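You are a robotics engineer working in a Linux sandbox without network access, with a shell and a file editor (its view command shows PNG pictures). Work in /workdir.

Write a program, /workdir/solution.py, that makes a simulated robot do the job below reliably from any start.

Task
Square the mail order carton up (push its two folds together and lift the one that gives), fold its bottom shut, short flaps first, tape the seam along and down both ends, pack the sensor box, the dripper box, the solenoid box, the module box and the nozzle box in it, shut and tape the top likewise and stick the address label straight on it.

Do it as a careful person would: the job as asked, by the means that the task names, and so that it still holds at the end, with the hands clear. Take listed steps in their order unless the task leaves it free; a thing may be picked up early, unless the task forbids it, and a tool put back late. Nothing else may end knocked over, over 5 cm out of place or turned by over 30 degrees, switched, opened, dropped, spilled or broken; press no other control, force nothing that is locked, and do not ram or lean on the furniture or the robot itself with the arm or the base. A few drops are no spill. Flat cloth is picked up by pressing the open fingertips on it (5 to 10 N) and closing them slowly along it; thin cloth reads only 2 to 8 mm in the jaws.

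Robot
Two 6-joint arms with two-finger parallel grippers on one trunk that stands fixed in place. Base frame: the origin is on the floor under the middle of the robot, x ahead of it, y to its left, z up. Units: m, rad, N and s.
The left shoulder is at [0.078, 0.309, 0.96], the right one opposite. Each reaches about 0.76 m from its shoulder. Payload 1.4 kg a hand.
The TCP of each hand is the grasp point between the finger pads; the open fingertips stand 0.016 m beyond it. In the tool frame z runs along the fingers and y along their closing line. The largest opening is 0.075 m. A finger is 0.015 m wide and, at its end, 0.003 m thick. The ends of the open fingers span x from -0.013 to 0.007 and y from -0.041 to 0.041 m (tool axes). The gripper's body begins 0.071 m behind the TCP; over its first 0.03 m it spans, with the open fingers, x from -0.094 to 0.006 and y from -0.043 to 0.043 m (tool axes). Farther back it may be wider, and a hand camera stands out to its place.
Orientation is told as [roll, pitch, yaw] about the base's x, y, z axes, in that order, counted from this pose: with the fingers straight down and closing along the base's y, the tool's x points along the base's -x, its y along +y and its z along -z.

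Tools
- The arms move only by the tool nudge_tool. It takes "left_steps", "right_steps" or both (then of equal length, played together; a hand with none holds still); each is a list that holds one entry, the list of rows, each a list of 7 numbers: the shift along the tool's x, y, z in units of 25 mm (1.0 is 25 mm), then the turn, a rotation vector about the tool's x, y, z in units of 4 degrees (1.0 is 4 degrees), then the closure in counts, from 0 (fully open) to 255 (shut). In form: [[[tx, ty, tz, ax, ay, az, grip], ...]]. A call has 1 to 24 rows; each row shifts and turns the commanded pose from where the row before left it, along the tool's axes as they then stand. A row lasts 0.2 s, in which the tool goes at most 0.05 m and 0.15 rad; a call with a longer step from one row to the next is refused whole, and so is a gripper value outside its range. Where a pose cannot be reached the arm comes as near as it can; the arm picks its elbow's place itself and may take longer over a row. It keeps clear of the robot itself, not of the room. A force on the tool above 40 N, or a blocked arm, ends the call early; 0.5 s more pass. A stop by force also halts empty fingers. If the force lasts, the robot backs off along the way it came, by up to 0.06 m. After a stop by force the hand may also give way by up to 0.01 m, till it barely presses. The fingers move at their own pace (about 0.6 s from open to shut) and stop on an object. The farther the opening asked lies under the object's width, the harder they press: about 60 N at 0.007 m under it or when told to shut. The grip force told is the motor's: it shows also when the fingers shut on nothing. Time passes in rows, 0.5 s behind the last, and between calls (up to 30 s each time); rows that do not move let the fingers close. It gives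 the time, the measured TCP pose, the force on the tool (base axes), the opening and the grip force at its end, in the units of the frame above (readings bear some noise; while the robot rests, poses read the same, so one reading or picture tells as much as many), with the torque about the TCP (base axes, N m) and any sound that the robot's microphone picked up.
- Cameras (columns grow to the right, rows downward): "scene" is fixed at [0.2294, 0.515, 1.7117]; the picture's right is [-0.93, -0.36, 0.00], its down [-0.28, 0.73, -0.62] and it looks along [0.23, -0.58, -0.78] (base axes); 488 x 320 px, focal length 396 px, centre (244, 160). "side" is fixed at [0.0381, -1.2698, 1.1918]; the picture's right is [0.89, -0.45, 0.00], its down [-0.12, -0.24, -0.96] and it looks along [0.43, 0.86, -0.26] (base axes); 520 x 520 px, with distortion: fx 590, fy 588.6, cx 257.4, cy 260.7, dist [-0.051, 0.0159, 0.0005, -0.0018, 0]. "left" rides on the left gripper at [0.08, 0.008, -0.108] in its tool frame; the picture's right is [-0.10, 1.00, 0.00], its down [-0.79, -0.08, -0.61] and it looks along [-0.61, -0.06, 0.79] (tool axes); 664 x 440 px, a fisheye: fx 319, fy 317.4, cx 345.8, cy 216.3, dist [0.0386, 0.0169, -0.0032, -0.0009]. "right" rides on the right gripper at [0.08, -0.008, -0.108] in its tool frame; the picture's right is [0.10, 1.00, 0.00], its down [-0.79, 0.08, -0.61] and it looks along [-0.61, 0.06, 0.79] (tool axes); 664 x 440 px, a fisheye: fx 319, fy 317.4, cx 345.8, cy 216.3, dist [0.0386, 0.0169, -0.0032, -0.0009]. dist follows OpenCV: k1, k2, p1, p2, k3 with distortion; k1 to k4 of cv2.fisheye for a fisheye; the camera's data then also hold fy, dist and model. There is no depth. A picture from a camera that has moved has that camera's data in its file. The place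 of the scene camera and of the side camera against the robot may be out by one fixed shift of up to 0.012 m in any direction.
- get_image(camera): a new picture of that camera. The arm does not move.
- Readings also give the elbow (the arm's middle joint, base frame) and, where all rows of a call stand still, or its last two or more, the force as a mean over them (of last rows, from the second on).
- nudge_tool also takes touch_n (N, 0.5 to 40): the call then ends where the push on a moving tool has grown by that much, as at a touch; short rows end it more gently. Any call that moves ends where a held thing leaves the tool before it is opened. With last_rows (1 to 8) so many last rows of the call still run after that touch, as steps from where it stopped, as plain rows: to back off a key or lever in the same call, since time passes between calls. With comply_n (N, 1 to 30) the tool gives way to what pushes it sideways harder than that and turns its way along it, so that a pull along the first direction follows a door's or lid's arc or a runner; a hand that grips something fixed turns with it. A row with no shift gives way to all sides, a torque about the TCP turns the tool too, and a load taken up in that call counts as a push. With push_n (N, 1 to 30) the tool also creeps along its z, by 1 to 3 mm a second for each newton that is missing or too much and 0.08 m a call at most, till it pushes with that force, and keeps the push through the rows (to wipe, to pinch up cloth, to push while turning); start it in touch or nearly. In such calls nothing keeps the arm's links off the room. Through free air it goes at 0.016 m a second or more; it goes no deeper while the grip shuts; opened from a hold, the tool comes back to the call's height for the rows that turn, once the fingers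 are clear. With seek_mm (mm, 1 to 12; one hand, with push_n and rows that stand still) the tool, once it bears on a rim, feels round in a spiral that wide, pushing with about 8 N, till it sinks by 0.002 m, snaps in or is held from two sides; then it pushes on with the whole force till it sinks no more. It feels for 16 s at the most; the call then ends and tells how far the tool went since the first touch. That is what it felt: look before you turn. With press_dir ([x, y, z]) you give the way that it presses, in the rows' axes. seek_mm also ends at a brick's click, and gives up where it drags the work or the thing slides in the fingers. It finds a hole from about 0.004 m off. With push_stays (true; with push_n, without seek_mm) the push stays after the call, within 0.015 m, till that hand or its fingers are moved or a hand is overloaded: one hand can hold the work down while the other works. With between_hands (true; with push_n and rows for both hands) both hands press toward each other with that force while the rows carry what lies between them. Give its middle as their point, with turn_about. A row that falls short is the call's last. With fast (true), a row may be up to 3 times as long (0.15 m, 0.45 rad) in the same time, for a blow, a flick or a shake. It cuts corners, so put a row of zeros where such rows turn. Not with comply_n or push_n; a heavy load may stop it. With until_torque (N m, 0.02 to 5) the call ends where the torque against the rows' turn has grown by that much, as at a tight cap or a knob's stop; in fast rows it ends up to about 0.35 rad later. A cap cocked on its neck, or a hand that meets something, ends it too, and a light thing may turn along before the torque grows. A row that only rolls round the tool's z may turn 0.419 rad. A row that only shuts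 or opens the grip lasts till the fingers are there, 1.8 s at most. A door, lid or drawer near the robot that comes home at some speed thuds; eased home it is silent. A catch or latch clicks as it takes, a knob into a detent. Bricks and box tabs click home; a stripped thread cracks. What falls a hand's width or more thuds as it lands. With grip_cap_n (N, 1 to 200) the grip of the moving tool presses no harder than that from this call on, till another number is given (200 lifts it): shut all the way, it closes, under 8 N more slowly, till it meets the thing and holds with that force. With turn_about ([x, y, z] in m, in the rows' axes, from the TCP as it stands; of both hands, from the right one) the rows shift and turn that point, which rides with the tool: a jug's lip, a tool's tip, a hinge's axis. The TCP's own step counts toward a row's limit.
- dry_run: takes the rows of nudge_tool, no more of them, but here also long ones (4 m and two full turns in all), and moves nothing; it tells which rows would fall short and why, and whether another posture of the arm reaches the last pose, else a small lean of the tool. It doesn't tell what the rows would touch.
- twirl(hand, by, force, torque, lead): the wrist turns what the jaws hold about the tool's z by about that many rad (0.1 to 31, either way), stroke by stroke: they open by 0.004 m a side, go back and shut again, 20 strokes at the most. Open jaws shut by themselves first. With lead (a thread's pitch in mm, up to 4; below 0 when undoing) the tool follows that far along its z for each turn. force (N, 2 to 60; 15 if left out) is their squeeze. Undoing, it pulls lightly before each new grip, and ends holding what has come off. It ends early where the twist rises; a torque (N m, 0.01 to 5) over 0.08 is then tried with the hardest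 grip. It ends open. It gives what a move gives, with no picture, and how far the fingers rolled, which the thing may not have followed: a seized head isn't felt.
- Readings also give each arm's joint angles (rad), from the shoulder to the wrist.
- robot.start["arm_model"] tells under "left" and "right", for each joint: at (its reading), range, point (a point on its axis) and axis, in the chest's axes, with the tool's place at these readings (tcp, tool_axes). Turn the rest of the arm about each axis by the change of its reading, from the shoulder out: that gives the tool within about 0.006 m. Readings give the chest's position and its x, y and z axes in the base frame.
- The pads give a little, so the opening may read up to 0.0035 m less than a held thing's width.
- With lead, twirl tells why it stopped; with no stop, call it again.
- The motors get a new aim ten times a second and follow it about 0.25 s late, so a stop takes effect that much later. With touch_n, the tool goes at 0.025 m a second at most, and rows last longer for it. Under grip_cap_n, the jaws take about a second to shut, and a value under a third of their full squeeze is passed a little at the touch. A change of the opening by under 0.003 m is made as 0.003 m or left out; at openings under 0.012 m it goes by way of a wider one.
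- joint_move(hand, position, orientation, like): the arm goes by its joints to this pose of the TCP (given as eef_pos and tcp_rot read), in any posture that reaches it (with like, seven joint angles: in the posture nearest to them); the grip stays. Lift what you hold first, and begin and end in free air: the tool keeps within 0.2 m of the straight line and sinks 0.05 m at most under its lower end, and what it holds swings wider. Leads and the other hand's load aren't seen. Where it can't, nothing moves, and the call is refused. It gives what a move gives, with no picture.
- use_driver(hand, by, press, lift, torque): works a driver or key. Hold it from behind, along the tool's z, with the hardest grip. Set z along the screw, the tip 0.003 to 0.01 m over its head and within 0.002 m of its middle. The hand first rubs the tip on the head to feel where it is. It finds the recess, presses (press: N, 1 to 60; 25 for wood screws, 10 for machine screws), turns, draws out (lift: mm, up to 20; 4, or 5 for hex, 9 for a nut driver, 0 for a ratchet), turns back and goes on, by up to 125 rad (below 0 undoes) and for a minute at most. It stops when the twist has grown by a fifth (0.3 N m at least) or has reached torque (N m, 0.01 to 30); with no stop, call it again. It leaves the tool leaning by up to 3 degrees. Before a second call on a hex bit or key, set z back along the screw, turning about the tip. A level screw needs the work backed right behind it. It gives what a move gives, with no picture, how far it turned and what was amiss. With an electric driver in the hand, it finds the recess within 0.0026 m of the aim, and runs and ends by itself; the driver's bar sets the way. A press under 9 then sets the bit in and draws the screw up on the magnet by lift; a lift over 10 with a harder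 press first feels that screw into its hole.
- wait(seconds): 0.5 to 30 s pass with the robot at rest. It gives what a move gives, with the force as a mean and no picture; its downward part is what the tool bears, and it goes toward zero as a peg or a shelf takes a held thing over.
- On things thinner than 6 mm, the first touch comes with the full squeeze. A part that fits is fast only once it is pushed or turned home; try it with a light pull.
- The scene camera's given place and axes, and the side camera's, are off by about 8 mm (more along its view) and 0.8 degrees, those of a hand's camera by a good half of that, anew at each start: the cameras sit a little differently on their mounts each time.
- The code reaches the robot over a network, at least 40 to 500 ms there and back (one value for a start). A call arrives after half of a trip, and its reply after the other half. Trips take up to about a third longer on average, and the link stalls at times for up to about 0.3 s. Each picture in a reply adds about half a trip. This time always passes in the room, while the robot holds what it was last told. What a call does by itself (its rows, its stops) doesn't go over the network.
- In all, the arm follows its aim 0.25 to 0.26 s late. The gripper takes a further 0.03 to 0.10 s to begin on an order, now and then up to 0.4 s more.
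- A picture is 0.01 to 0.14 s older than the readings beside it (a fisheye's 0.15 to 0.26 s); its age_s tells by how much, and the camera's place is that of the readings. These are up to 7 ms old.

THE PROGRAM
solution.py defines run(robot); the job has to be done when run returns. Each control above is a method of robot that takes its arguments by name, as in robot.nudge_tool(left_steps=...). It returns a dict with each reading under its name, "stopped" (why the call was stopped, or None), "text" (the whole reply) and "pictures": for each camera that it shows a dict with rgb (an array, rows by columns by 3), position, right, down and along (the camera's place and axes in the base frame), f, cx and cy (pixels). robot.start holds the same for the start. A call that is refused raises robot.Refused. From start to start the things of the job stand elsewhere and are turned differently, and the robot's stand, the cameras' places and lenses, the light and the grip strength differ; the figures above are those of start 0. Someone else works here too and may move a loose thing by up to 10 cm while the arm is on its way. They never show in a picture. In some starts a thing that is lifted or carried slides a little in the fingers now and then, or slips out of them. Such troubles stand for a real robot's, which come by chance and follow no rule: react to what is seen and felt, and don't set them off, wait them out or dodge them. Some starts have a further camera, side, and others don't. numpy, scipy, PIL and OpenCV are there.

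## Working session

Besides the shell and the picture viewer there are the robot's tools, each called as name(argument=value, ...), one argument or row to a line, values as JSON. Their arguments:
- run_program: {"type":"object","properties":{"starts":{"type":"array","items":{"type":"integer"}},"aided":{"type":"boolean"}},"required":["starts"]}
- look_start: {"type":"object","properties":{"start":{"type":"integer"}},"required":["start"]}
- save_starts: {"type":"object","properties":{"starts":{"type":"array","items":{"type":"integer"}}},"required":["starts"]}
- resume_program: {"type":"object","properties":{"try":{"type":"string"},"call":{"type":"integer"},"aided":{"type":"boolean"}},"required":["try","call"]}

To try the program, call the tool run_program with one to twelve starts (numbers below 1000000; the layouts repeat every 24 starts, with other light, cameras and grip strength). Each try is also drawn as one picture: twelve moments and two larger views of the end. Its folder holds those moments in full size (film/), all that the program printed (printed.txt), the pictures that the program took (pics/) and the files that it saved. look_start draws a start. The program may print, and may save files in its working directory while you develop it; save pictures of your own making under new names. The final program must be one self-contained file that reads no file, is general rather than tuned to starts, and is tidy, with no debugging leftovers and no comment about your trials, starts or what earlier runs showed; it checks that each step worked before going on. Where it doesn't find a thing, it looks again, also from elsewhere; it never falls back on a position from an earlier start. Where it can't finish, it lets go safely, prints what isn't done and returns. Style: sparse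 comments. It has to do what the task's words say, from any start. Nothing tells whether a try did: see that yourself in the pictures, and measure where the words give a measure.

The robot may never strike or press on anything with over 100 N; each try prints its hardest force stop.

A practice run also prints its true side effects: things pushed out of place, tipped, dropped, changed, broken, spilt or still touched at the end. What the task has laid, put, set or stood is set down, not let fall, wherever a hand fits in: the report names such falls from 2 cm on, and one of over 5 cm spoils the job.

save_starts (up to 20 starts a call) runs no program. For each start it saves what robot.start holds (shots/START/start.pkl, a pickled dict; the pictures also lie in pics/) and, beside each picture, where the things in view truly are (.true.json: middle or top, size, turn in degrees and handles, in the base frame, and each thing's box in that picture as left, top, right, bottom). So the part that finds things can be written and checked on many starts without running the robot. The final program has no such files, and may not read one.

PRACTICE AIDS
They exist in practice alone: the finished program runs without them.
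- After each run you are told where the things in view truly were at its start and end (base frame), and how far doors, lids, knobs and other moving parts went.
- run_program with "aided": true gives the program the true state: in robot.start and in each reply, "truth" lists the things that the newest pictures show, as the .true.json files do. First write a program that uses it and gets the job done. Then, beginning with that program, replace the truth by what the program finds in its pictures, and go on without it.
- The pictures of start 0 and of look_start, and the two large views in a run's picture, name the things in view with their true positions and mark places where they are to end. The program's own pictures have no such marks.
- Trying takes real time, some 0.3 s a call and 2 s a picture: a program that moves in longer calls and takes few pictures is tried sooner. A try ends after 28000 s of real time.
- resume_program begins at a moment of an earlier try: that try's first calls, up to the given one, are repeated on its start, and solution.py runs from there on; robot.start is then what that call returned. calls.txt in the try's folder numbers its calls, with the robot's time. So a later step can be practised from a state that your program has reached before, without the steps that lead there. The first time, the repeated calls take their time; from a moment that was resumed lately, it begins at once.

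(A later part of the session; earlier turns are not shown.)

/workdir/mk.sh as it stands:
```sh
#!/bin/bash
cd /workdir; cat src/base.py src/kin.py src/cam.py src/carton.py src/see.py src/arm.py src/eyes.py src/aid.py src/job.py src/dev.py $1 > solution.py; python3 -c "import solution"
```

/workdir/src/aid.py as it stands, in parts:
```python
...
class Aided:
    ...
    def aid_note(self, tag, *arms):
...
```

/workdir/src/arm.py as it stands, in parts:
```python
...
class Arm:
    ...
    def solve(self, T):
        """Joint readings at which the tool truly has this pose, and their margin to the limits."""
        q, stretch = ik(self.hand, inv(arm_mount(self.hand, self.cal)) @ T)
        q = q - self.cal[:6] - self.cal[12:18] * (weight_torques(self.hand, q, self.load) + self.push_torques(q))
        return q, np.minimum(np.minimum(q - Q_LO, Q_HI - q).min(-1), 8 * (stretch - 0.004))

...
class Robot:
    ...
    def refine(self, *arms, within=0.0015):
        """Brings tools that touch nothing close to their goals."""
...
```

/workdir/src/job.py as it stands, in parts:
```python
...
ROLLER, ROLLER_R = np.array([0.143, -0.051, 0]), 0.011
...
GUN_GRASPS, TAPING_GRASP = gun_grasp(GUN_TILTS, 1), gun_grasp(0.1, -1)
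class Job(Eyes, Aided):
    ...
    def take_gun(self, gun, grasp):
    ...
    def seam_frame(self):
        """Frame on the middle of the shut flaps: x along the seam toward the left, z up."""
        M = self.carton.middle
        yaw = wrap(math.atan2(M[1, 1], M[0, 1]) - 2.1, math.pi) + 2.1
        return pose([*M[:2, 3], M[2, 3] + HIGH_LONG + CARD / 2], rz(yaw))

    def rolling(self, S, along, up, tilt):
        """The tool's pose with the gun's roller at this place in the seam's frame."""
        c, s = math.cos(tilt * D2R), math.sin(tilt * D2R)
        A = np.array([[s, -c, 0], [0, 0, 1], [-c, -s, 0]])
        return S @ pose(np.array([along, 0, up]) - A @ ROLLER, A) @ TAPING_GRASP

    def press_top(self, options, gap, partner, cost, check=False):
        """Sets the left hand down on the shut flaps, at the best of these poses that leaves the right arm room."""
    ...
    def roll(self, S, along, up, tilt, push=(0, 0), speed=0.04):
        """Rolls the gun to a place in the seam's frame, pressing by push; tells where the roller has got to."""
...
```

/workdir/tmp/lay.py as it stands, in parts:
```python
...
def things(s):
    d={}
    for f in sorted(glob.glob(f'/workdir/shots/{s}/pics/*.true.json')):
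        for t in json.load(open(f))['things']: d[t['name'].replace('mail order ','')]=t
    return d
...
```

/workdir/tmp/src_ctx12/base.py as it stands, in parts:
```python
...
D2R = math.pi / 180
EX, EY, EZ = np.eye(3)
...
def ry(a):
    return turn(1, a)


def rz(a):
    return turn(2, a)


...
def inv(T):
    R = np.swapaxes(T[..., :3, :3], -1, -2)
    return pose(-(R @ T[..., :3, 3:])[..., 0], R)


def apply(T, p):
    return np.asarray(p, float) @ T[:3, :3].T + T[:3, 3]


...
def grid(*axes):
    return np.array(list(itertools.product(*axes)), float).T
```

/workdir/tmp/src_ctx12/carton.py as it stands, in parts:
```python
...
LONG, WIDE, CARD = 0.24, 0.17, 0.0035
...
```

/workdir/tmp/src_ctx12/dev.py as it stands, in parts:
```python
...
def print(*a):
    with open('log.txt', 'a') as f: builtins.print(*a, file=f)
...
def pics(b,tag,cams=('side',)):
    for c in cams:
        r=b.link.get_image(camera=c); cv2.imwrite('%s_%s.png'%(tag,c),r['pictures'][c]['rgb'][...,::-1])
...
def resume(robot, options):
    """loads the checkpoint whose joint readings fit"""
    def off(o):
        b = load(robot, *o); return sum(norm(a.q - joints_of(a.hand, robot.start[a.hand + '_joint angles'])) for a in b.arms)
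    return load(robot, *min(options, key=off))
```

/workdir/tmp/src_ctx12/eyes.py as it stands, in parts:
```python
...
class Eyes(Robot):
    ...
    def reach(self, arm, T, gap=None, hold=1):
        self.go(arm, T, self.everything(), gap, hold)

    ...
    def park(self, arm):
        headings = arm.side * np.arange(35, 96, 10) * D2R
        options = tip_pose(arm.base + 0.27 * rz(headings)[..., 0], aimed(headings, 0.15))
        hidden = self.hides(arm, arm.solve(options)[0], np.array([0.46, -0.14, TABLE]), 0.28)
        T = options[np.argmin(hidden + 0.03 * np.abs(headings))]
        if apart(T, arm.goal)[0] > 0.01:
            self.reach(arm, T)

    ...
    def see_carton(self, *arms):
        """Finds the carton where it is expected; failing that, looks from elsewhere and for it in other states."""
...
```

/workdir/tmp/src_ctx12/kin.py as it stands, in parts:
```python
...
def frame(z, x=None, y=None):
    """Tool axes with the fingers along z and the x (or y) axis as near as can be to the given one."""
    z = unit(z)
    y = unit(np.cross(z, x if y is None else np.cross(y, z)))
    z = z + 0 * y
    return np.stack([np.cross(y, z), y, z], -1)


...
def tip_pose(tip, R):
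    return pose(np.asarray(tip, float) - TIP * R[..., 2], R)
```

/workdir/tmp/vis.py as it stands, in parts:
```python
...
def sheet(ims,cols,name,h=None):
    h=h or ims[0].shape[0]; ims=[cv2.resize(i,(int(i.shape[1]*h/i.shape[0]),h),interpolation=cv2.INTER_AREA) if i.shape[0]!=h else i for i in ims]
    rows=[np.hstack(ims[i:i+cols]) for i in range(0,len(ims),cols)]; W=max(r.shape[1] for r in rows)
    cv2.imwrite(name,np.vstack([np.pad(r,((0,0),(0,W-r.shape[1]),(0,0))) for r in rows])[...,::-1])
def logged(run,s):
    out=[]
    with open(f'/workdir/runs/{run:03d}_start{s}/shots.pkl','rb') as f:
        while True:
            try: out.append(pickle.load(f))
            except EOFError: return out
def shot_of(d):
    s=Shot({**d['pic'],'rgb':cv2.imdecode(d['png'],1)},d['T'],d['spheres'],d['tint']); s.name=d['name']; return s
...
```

View /workdir/tmp/o.png

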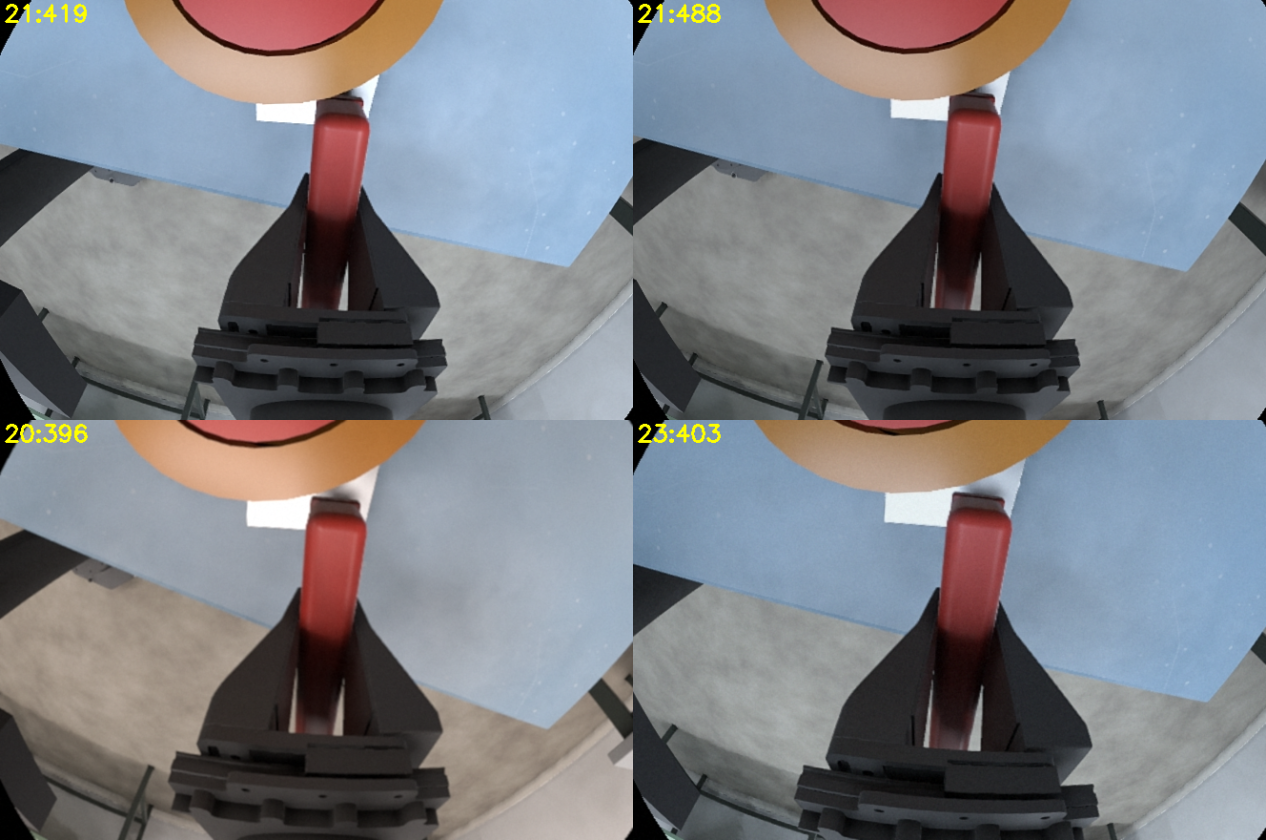

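```bash
cd /workdir && cat > exp28.py <<'E'

def run(robot):
    b = resume(robot, [(66, 21, '406')]); L, R = b.arms
    b.park(L); b.take_gun(b.things["gun"][0], TAPING_GRASP)
    b.see_carton(); b.aid_note('after see', R)
    S = b.seam_frame(); r, end = ROLLER_R, LONG / 2 + CARD
    partner = R.solve(np.array([b.rolling(S, a, r, -10) for a in (-end, -0.08, -0.035)]))[0]
    along, lean, twist, flip = grid((0.02, 0.035, 0.05), np.arange(-30, 61, 10) * D2R, np.arange(-20, 21, 10) * D2R, (1, -1))
    A = rz(twist) @ frame(ry(lean) @ -EZ, y=flip[:, None] * EY)
    b.press_top(S @ tip_pose(np.outer(along, EX), A), 0.075, partner, np.abs(twist) + 0.5 * np.abs(lean - 0.3) + 5 * along, True)
    b.aid_note('after press', R)
    R.point, b.drift = apply(inv(b.grasp), ROLLER), 0.0
    b.reach(R, b.rolling(S, -end - r - 0.03, -0.05, -10)); b.refine(R, within=0.003)
    b.aid_note('at wall', R); pics(b, 'wall', ('side', 'left'))
    b.roll(S, -end - r, -0.05, -10)
    for f in (5, 7, 9, 11, 13): b.roll(S, -end - r, -0.05, -10, (f, 0))
    b.aid_note('pressed', R); pics(b, 'pressed', ('side',))
    for up in (-0.04, -0.03, -0.02): b.roll(S, -end - r, up, -10, (11, 0))
E
./mk.sh exp28.py
```

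```text
(no output)
```

resume_program(
  try="066_start21",
  call=406,
  aided=true,
)

```text
start 21: the program ran to its end; ended at 895 s after 47 calls; force stops 0; side effects: order carton back bottom is still touched; order carton front bottom is still touched; order gun is still touched; picture: runs/074_start21/film.png
truly, at the start (base frame, m): mail order carton middle [0.505, -0.225, 0.742], turned -82.0 degrees; sensor box middle [0.581, -0.017, 0.76], turned 136.0 degrees; mail order carton inside top [0.461, -0.231, 0.828], turned -82.0 degrees; dripper box middle [0.478, 0.028, 0.757], turned -122.0 degrees; solenoid box middle [0.408, 0.195, 0.76], turned 45.0 degrees; module box middle [0.386, -0.059, 0.756], turned 149.0 degrees; nozzle box middle [0.574, 0.182, 0.755], turned 130.0 degrees; address label middle [0.698, 0.026, 0.815], turned -89.0 degrees; mail order carton left bottom flap middle [0.411, -0.203, 0.749], turned to 0.0 degrees (shut 90.0, open 0.0); mail order carton front bottom flap middle [0.412, -0.238, 0.742], turned to 0.0 degrees (shut 90.0, open 0.0); mail order carton left wall middle [0.5, -0.19, 0.749], turned to 2.0 degrees (shut 90.0, open 0.0); mail order carton back bottom flap middle [0.436, -0.407, 0.752], turned to 0.0 degrees (shut 90.0, open 0.0); mail order carton left top flap middle [0.589, -0.177, 0.749], turned to 0.0 degrees (shut 90.0, open 0.0); mail order carton front top flap middle [0.598, -0.212, 0.742], turned to 0.0 degrees (shut 90.0, open 0.0); mail order carton right bottom flap middle [0.445, -0.441, 0.745], turned to -0.0 degrees (shut 90.0, open 0.0); mail order carton back wall middle [0.529, -0.393, 0.752], turned to 178.0 degrees (shut 90.0, open 0.0)
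truly, at the end (base frame, m): mail order carton middle [0.386, -0.196, 0.876], turned -31.0 degrees; sensor box middle [0.631, 0.272, 0.76], turned -154.0 degrees; mail order carton inside top [0.431, -0.122, 0.921], turned -31.0 degrees; solenoid box middle [0.529, 0.345, 0.76], turned 6.0 degrees; nozzle box middle [0.554, 0.171, 0.755], turned 166.0 degrees; address label middle [0.698, 0.026, 0.815], turned -89.0 degrees; mail order carton back bottom flap middle [0.455, -0.085, 0.927], turned to 90.3 degrees (shut 90.0, open 0.0); mail order carton front bottom flap middle [0.408, -0.159, 0.927], turned to 90.3 degrees (shut 90.0, open 0.0); mail order carton right bottom flap middle [0.499, -0.163, 0.923], turned to 90.7 degrees (shut 90.0, open 0.0); mail order carton left bottom flap middle [0.364, -0.082, 0.922], turned to 91.5 degrees (shut 90.0, open 0.0); red tape gun middle [0.582, -0.207, 1.038], turned 8.0 degrees; mail order carton back wall middle [0.477, -0.048, 0.876], turned to 90.7 degrees (shut 90.0, open 0.0); mail order carton right wall middle [0.536, -0.185, 0.876], turned to 89.3 degrees (shut 90.0, open 0.0); mail order carton left wall middle [0.327, -0.059, 0.876], turned to 89.3 degrees (shut 90.0, open 0.0); mail order carton front top flap middle [0.387, -0.194, 0.783], turned to 2.4 degrees (shut 90.0, open 0.0); mail order carton right top flap middle [0.536, -0.185, 0.787], turned to -0.0 degrees (shut 90.0, open 0.0)
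truly, parts that move: mail order carton left bottom flap turns from 90 (shut) to 0 (open) degrees: 0 at the start, -1.2 to 152.3 on the way, 91.5 at the end; mail order carton front bottom flap turns from 90 (shut) to 0 (open) degrees: 0 at the start, -3.7 to 90.3 on the way, 90.3 at the end; mail order carton left wall turns from 90 (shut) to 0 (open) degrees: 2 at the start, 2 to 89.9 on the way, 89.3 at the end; mail order carton back bottom flap turns from 90 (shut) to 0 (open) degrees: 0 at the start, -5.4 to 90.3 on the way, 90.3 at the end; mail order carton left top flap turns from 90 (shut) to 0 (open) degrees: 0 at the start, 0 to 1.2 on the way, 1.2 at the end; mail order carton front top flap turns from 90 (shut) to 0 (open) degrees: 0 at the start, -0.5 to 2.6 on the way, 2.4 at the end; mail order carton right bottom flap turns from 90 (shut) to 0 (open) degrees: -0 at the start, -1.3 to 139.7 on the way, 90.7 at the end; mail order carton back wall turns from 90 (shut) to 0 (open) degrees: 178 at the start, 49.2 to 178 on the way, 90.7 at the end
```

```bash
cd /workdir && grep -v TEXT runs/074_start21/log.txt | cut -c1-150; ls runs/074_start21
```

```text
  [414] glance gun [ 0.429 -0.699  0.769] | share 0.78 err 1 mm 0 deg moved 4
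gun gap 0.0219
  [421] gun held  gun off [-1. -2.  2.]
  [424] see up0 0.462 -0.138 yaw -35 sh 89 fl [53 88 53 92] [0 0 0 1] | share 0.92 err 1 mm 0.2 deg sh 0 [-5  5  0  1]
  [426] after see  gun off [-1. -2.  2.]
hold 1.0 0.034 [-0.882  0.551 -0.106 -1.351 -0.149 -0.173]
  [431] confirm up0 0.462 -0.138 yaw -35 sh 89 fl [53 88 53 92] [0 0 0 0] | share 0.83 err 1 mm 0.3 deg sh 1 [-3  3  1  2]
  [435] after press  gun off [-1. -1.  2.]
  [439] at wall  gun off [-5. -0. 16.]
      roll [-134.  -50.  -10.] (0, 0) -> [-142.    2.  -50.] [ 0.  -0.5 -0.5]
      roll [-134.  -50.  -10.] (5, 0) -> [-135.    0.  -50.] [ 4.5 -1.  -1. ]
      roll [-134.  -50.  -10.] (7, 0) -> [-134.    1.  -51.] [ 6.5 -1.  -1. ]
      roll [-134.  -50.  -10.] (9, 0) -> [-130.    2.  -53.] [ 8.  -1.5 -1. ]
      roll [-134.  -50.  -10.] (11, 0) -> [-98.  -1. -57.] [ 8.5  0.  -0.5]
      roll [-134.  -50.  -10.] (13, 0) -> [-92.  -2. -56.] [10.   0.5 -0.5]
  [449] pressed  gun off [-1. -1. 12.]
      roll [-134.  -40.  -10.] (11, 0) -> [-89.   1. -55.] [8.  1.5 1. ]
      roll [-134.  -30.  -10.] (11, 0) -> [-89.   1. -46.] [8.  1.5 1. ]
      roll [-134.  -20.  -10.] (11, 0) -> [-89.   1. -37.] [8.  1.5 1. ]
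calls.txt
film
film.png
finds.pkl
log.txt
pics
pressed_side.png
printed.txt
shots.pkl
solution.py
wall_left.png
wall_side.png
```

```bash
cd /workdir && cat > tmp/v1.py <<'E'
import sys; sys.path.insert(0,'/workdir/tmp')
from vis import *
from builtins import print
ims=[]
L=logged(74,21)
for d in L:
    if d['name']=='right' and d['tag'] in('after press','at wall','pressed'):
        im=shot_of(d).rgb.copy(); cv2.putText(im,d['tag'],(4,22),0,0.8,(255,255,0),2); ims.append(im)
for n in ('wall_side','pressed_side'):
    im=cv2.imread('runs/074_start21/%s.png'%n)[...,::-1]; print(im.shape); ims.append(cv2.resize(im[60:340,80:500],None,fx=1.55,fy=1.55,interpolation=cv2.INTER_CUBIC))
ims.append(cv2.imread('runs/074_start21/wall_left.png')[...,::-1].copy())
sheet(ims,3,'tmp/o.png',330)
E
python3 tmp/v1.py
```

```text
(520, 520, 3)
(520, 520, 3)
```

View /workdir/tmp/o.png

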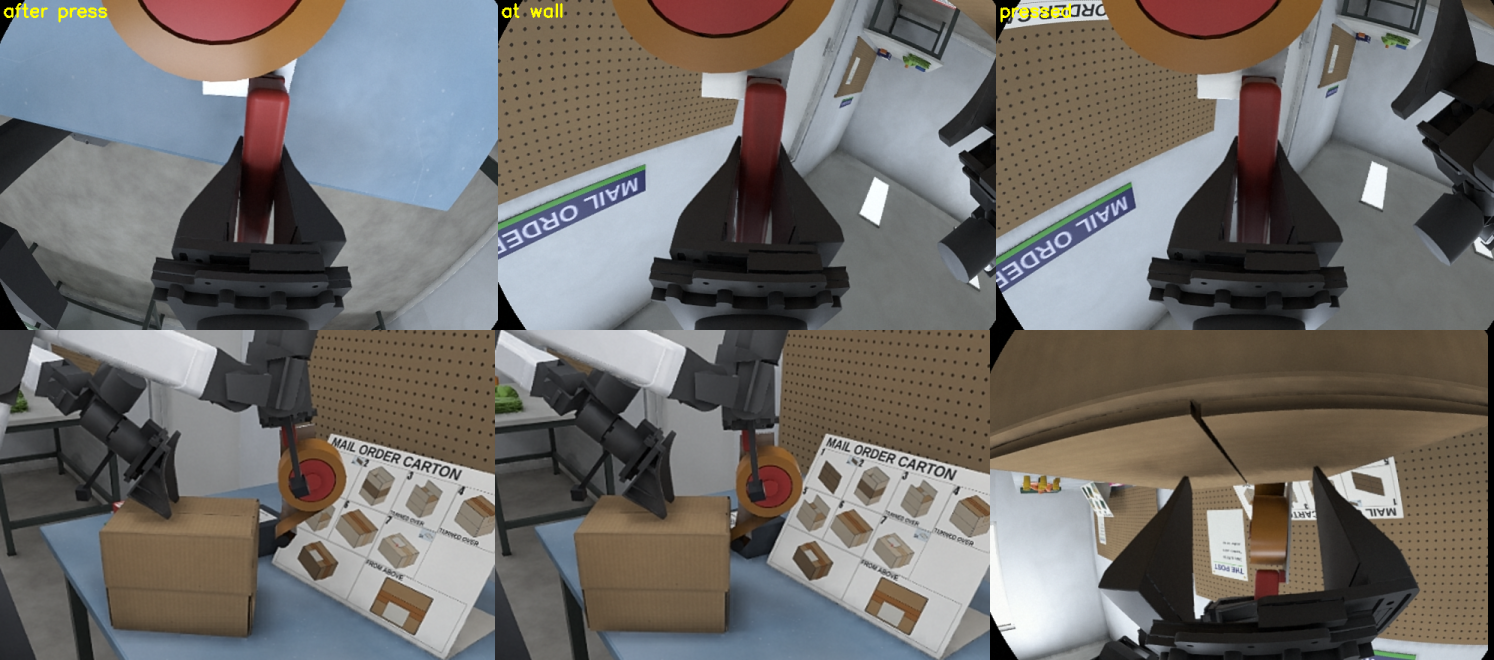

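```bash
cd /workdir && ls && wc -l src/*.py
```

```text
bench.sh
exp1.py
exp10.py
exp11.py
exp12.py
exp13.py
exp14.py
exp15.py
exp16.py
exp17.py
exp18.py
exp19.py
exp2.py
exp20.py
exp21.py
exp22.py
exp23.py
exp24.py
exp25.py
exp26.py
exp27.py
exp28.py
exp3.py
exp4.py
exp5.py
exp6.py
exp7.py
exp8.py
exp9.py
last.sh
lg.sh
log.txt
mk.sh
mont.py
pics
runs
shots
solution.py
src
start0
tmp
    73 src/aid.py
   401 src/arm.py
    92 src/base.py
    52 src/cam.py
    82 src/carton.py
    96 src/dev.py
   301 src/eyes.py
  1105 src/job.py
    68 src/kin.py
   352 src/see.py
  2622 total
```

```bash
cd /workdir && grep -n "    def \|^class \|^def " src/job.py src/eyes.py src/arm.py src/aid.py src/dev.py | head -200
```

```text
src/job.py:16:def standing(place):
src/job.py:22:def floor_frame(carton):
src/job.py:28:def end_walls(F):
src/job.py:32:def over_slot(F, T):
src/job.py:38:def arc(length, turn):
src/job.py:42:def gun_grasp(tilt, flip):
src/job.py:50:class Job(Eyes, Aided):
src/job.py:51:    def __init__(self, link):
src/job.py:59:    def taped(self):
src/job.py:62:    def flat_plan(self):
src/job.py:85:    def push_flat(self, contacts, normal, moves):
src/job.py:107:    def place_flat(self, side, ahead, turn):
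src/job.py:116:    def pin_way(self):
src/job.py:127:    def pin_layer(self, way):
src/job.py:143:    def fold_way(self, angles, radii, offs, partner):
src/job.py:156:    def square(self):
src/job.py:192:    def pinch(self, arm, force):
src/job.py:196:    def tumble(self, end, yaw, target):
src/job.py:209:    def stand_up(self, end, yaw, target):
src/job.py:236:    def tip_way(self, arm, tips, normals, states, touched, partner, what):
src/job.py:244:    def flap_way(self, arm, wall, states, offs, partner, along):
src/job.py:251:    def by_side(self, walls):
src/job.py:254:    def crease_way(self, wall, holder=None):
src/job.py:277:    def break_crease(self, wall, holder=None):
src/job.py:306:    def press_flaps(self, walls, lasts, force, aside=0.0):
src/job.py:330:    def let_go(self, ways):
src/job.py:335:    def shut_short_flaps(self):
src/job.py:341:    def latch_short_flaps(self):
src/job.py:352:    def shut_long_flaps(self):
src/job.py:358:    def reach_both(self, goals, gap=None):
src/job.py:365:    def foot_frame(self):
src/job.py:370:    def carton_place(self):
src/job.py:374:    def wall_way(self, arm, frames, high, offs, what):
src/job.py:390:    def herd(self, target):
src/job.py:410:    def lay_down(self):
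src/job.py:439:    def gun_ways(self, gun, grasp):
src/job.py:443:    def rate_gun(self, guns, cost):
src/job.py:451:    def gun_picks(self):
src/job.py:457:    def take_gun(self, gun, grasp):
src/job.py:474:    def put_gun(self, gun):
src/job.py:486:    def move_gun(self, spots, cost):
src/job.py:498:    def gun_is_ready(self):
src/job.py:502:    def stage_gun(self):
src/job.py:518:    def return_gun(self):
src/job.py:524:    def seam_frame(self):
src/job.py:530:    def rolling(self, S, along, up, tilt):
src/job.py:536:    def press_top(self, options, gap, partner, cost, check=False):
src/job.py:560:    def brace(self, partner):
src/job.py:568:    def lift_off(self, arm, height=0.06):
src/job.py:572:    def roller(self, S):
src/job.py:575:    def roll(self, S, along, up, tilt, push=(0, 0), speed=0.04):
src/job.py:585:    def start_tape(self, S):
src/job.py:607:    def end_tape(self, S):
src/job.py:635:    def can_tape(self):
src/job.py:640:    def tape_shows(self):
src/job.py:655:    def tape(self):
src/job.py:677:    def box_grasps(self, name):
src/job.py:687:    def box_balls(self, name, grasp):
src/job.py:693:    def rate_grasps(self, arm, name, T, carton=None):
src/job.py:700:    def take_box(self, arm, name, P, grasp):
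src/job.py:715:    def slot_grasps(self, name, carton):
src/job.py:724:    def slot(self, name, carton):
src/job.py:728:    def free_spots(self, name):
src/job.py:746:    def restage(self, name):
src/job.py:771:    def set_down(self, arm):
src/job.py:786:    def packing_grasp(self, name, carton):
src/job.py:793:    def in_the_way(self, name):
src/job.py:798:    def work_zone(self):
src/job.py:803:    def clear_work_zone(self):
src/job.py:811:    def slot_way(self, name, grasp):
src/job.py:827:    def pack_box(self, name):
src/job.py:852:    def label_spot(self):
src/job.py:856:    def label_way(self, spot, grasp):
src/job.py:862:    def label_pick(self, place):
src/job.py:877:    def take_label(self):
src/job.py:897:    def stick_label(self):
src/job.py:926:    def slide_carton(self, target):
src/job.py:960:    def clear_of(self, arm, way):
src/job.py:965:    def approach(self, arm, way, gap=None, within=0.003):
src/job.py:970:    def back_off(self, arm):
src/job.py:992:    def recover(self):
src/job.py:1011:    def stands_at(self, place, slack=1):
src/job.py:1014:    def opening_step(self):
src/job.py:1024:    def closing_step(self, end):
src/job.py:1041:    def next_step(self):
src/job.py:1078:    def attempt(self, words, method, *arguments):
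src/job.py:1087:    def work(self):
src/eyes.py:17:def unsmall(T):
src/eyes.py:21:def find_flat(shots):
src/eyes.py:31:def camera_error(shot, carton, sigma, search=0.0):
src/eyes.py:42:def find_fingertips(shots, view):
src/eyes.py:57:class Eyes(Robot):
src/eyes.py:60:    def __init__(self, link):
src/eyes.py:68:    def fixed(self, without=()):
src/eyes.py:76:    def everything(self, without=()):
src/eyes.py:79:    def reach(self, arm, T, gap=None, hold=1):
src/eyes.py:82:    def hides(self, arm, q, target, size):
src/eyes.py:89:    def park(self, arm):
src/eyes.py:97:    def shoot(self, *cameras):
src/eyes.py:109:    def viewpoints(self, arm, target, distances, heights, rolls):
src/eyes.py:115:    def view_from(self, arm, target, distance, other_view=False, steep=False):
src/eyes.py:134:    def look(self, target, distance, arms=None, other_view=False, steep=False):
src/eyes.py:140:    def calibration_poses(self, arm):
src/eyes.py:154:    def watch_flat(self, arm):
src/eyes.py:170:    def adjust(self, watched):
src/eyes.py:174:        def misfits(x):
src/eyes.py:192:    def calibrate(self):
src/eyes.py:214:    def survey(self):
src/eyes.py:227:    def seek(self, name, shots=()):
src/eyes.py:247:    def is_gone(self, shots, name):
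src/eyes.py:253:    def glance(self, arm, name):
src/eyes.py:269:    def shows_inside(self, name):
src/eyes.py:278:    def see_carton(self, *arms):
src/eyes.py:295:    def confirm(self, *arms):
src/arm.py:23:def camera_mount(hand):
src/arm.py:29:def load_torques(points, axes, at, force):
src/arm.py:33:def weight_torques(hand, q, load=None):
src/arm.py:44:def arm_mount(hand, cal):
src/arm.py:49:def true_pose(hand, cal, q, tau, play):
src/arm.py:53:class Arm:
src/arm.py:54:    def __init__(self, hand):
src/arm.py:67:    def read(self, reply):
src/arm.py:75:    def state(self):
src/arm.py:78:    def push_torques(self, q):
src/arm.py:84:    def at(self, q):
src/arm.py:88:    def T(self):
src/arm.py:92:    def tip(self):
src/arm.py:96:    def mount(self):
src/arm.py:99:    def release(self):
src/arm.py:102:    def heading(self, p):
src/arm.py:105:    def solve(self, T):
src/arm.py:111:    def body(self, q, gap=None):
src/arm.py:126:    def sag(self, q):
src/arm.py:129:    def commands(self, qs):
src/arm.py:141:    def learn(self, gain):
src/arm.py:147:    def astray(self):
src/arm.py:151:    def miss(self):
src/arm.py:155:def closure(gap):
src/arm.py:159:def between_joints(a, b, t):
src/arm.py:163:def box_distance(points, boxes):
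src/arm.py:172:class Robot:
src/arm.py:175:    def __init__(self, link):
src/arm.py:183:    def other(self, arm):
src/arm.py:186:    def read(self, reply):
src/arm.py:192:    def sync(self, arm):
src/arm.py:205:    def play(self, paths, hold=1, grips=None):
src/arm.py:233:    def follow(self, ways, speed=0.12, hold=1, grips=None):
src/arm.py:252:    def settle(self, *arms, hold=2):
src/arm.py:256:    def realign(self, arm):
src/arm.py:263:    def refine(self, *arms, within=0.0015):
src/arm.py:276:    def jaws(self, gaps, **options):
src/arm.py:281:    def rooms(self, arm, q, avoid, touch=(), gap=None, partner=True):
src/arm.py:298:    def clearance(self, arm, q, avoid, touch=(), gap=None, partner=True):
src/arm.py:301:    def rate(self, arm, options, avoid, touch=(), gap=None, partner=True, keep=600, cost=0.0):
src/arm.py:311:    def choose(self, arm, options, avoid, touch=(), gap=None, partner=True, cost=0.0, what="a move"):
src/arm.py:319:    def thread(self, arm, options, avoid, touch, gap, partner=None, cost=0.0, what="a move"):
src/arm.py:341:    def route(self, arm, end, avoid, gap):
src/arm.py:348:        def advance(a, b):
src/arm.py:355:        def extend(tree, q):
src/arm.py:384:    def go(self, arm, T, avoid, gap=None, hold=1):
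src/aid.py:4:def truth_carton(seen, guess, G):
src/aid.py:21:def level(c):
src/aid.py:29:def carton_error(c, t):
src/aid.py:32:def say(c):
src/aid.py:36:class Aided:
src/aid.py:39:    def aid_frame(self):
src/aid.py:42:    def aid_lift(self, *a): pass
src/aid.py:43:    def aid_step(self, words):
src/aid.py:45:    def aid_carton(self, c, share, how):
src/aid.py:57:    def aid_thing(self, name, T, half, share, old=None):
src/aid.py:65:    def aid_note(self, tag, *arms):
src/dev.py:6:def print(*a):
src/dev.py:8:class Link:
src/dev.py:9:    def __init__(self, robot, n=0):
src/dev.py:13:    def note(self, r):
src/dev.py:16:    def __getattr__(self, name):
src/dev.py:17:        def call(**kw):
src/dev.py:29:def save(b, name):
src/dev.py:32:def pack(d):
src/dev.py:35:        def reducer_override(self, o):
src/dev.py:39:def unpack(o, memo):
src/dev.py:47:def upgrade(b):
src/dev.py:53:def load(robot, run, start, name):
src/dev.py:58:def guarded(b):
src/dev.py:63:def pics(b,tag,cams=('side',)):
src/dev.py:66:def errs(b):
src/dev.py:69:def felt(a):
src/dev.py:75:def peek(b,arm,target,eye_dir,dist,tag):
src/dev.py:82:def record(b,shot,pic,spheres,reply):
src/dev.py:88:def aim_of(arm, reply):
src/dev.py:92:def resume(robot, options):
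src/dev.py:94:    def off(o):
```

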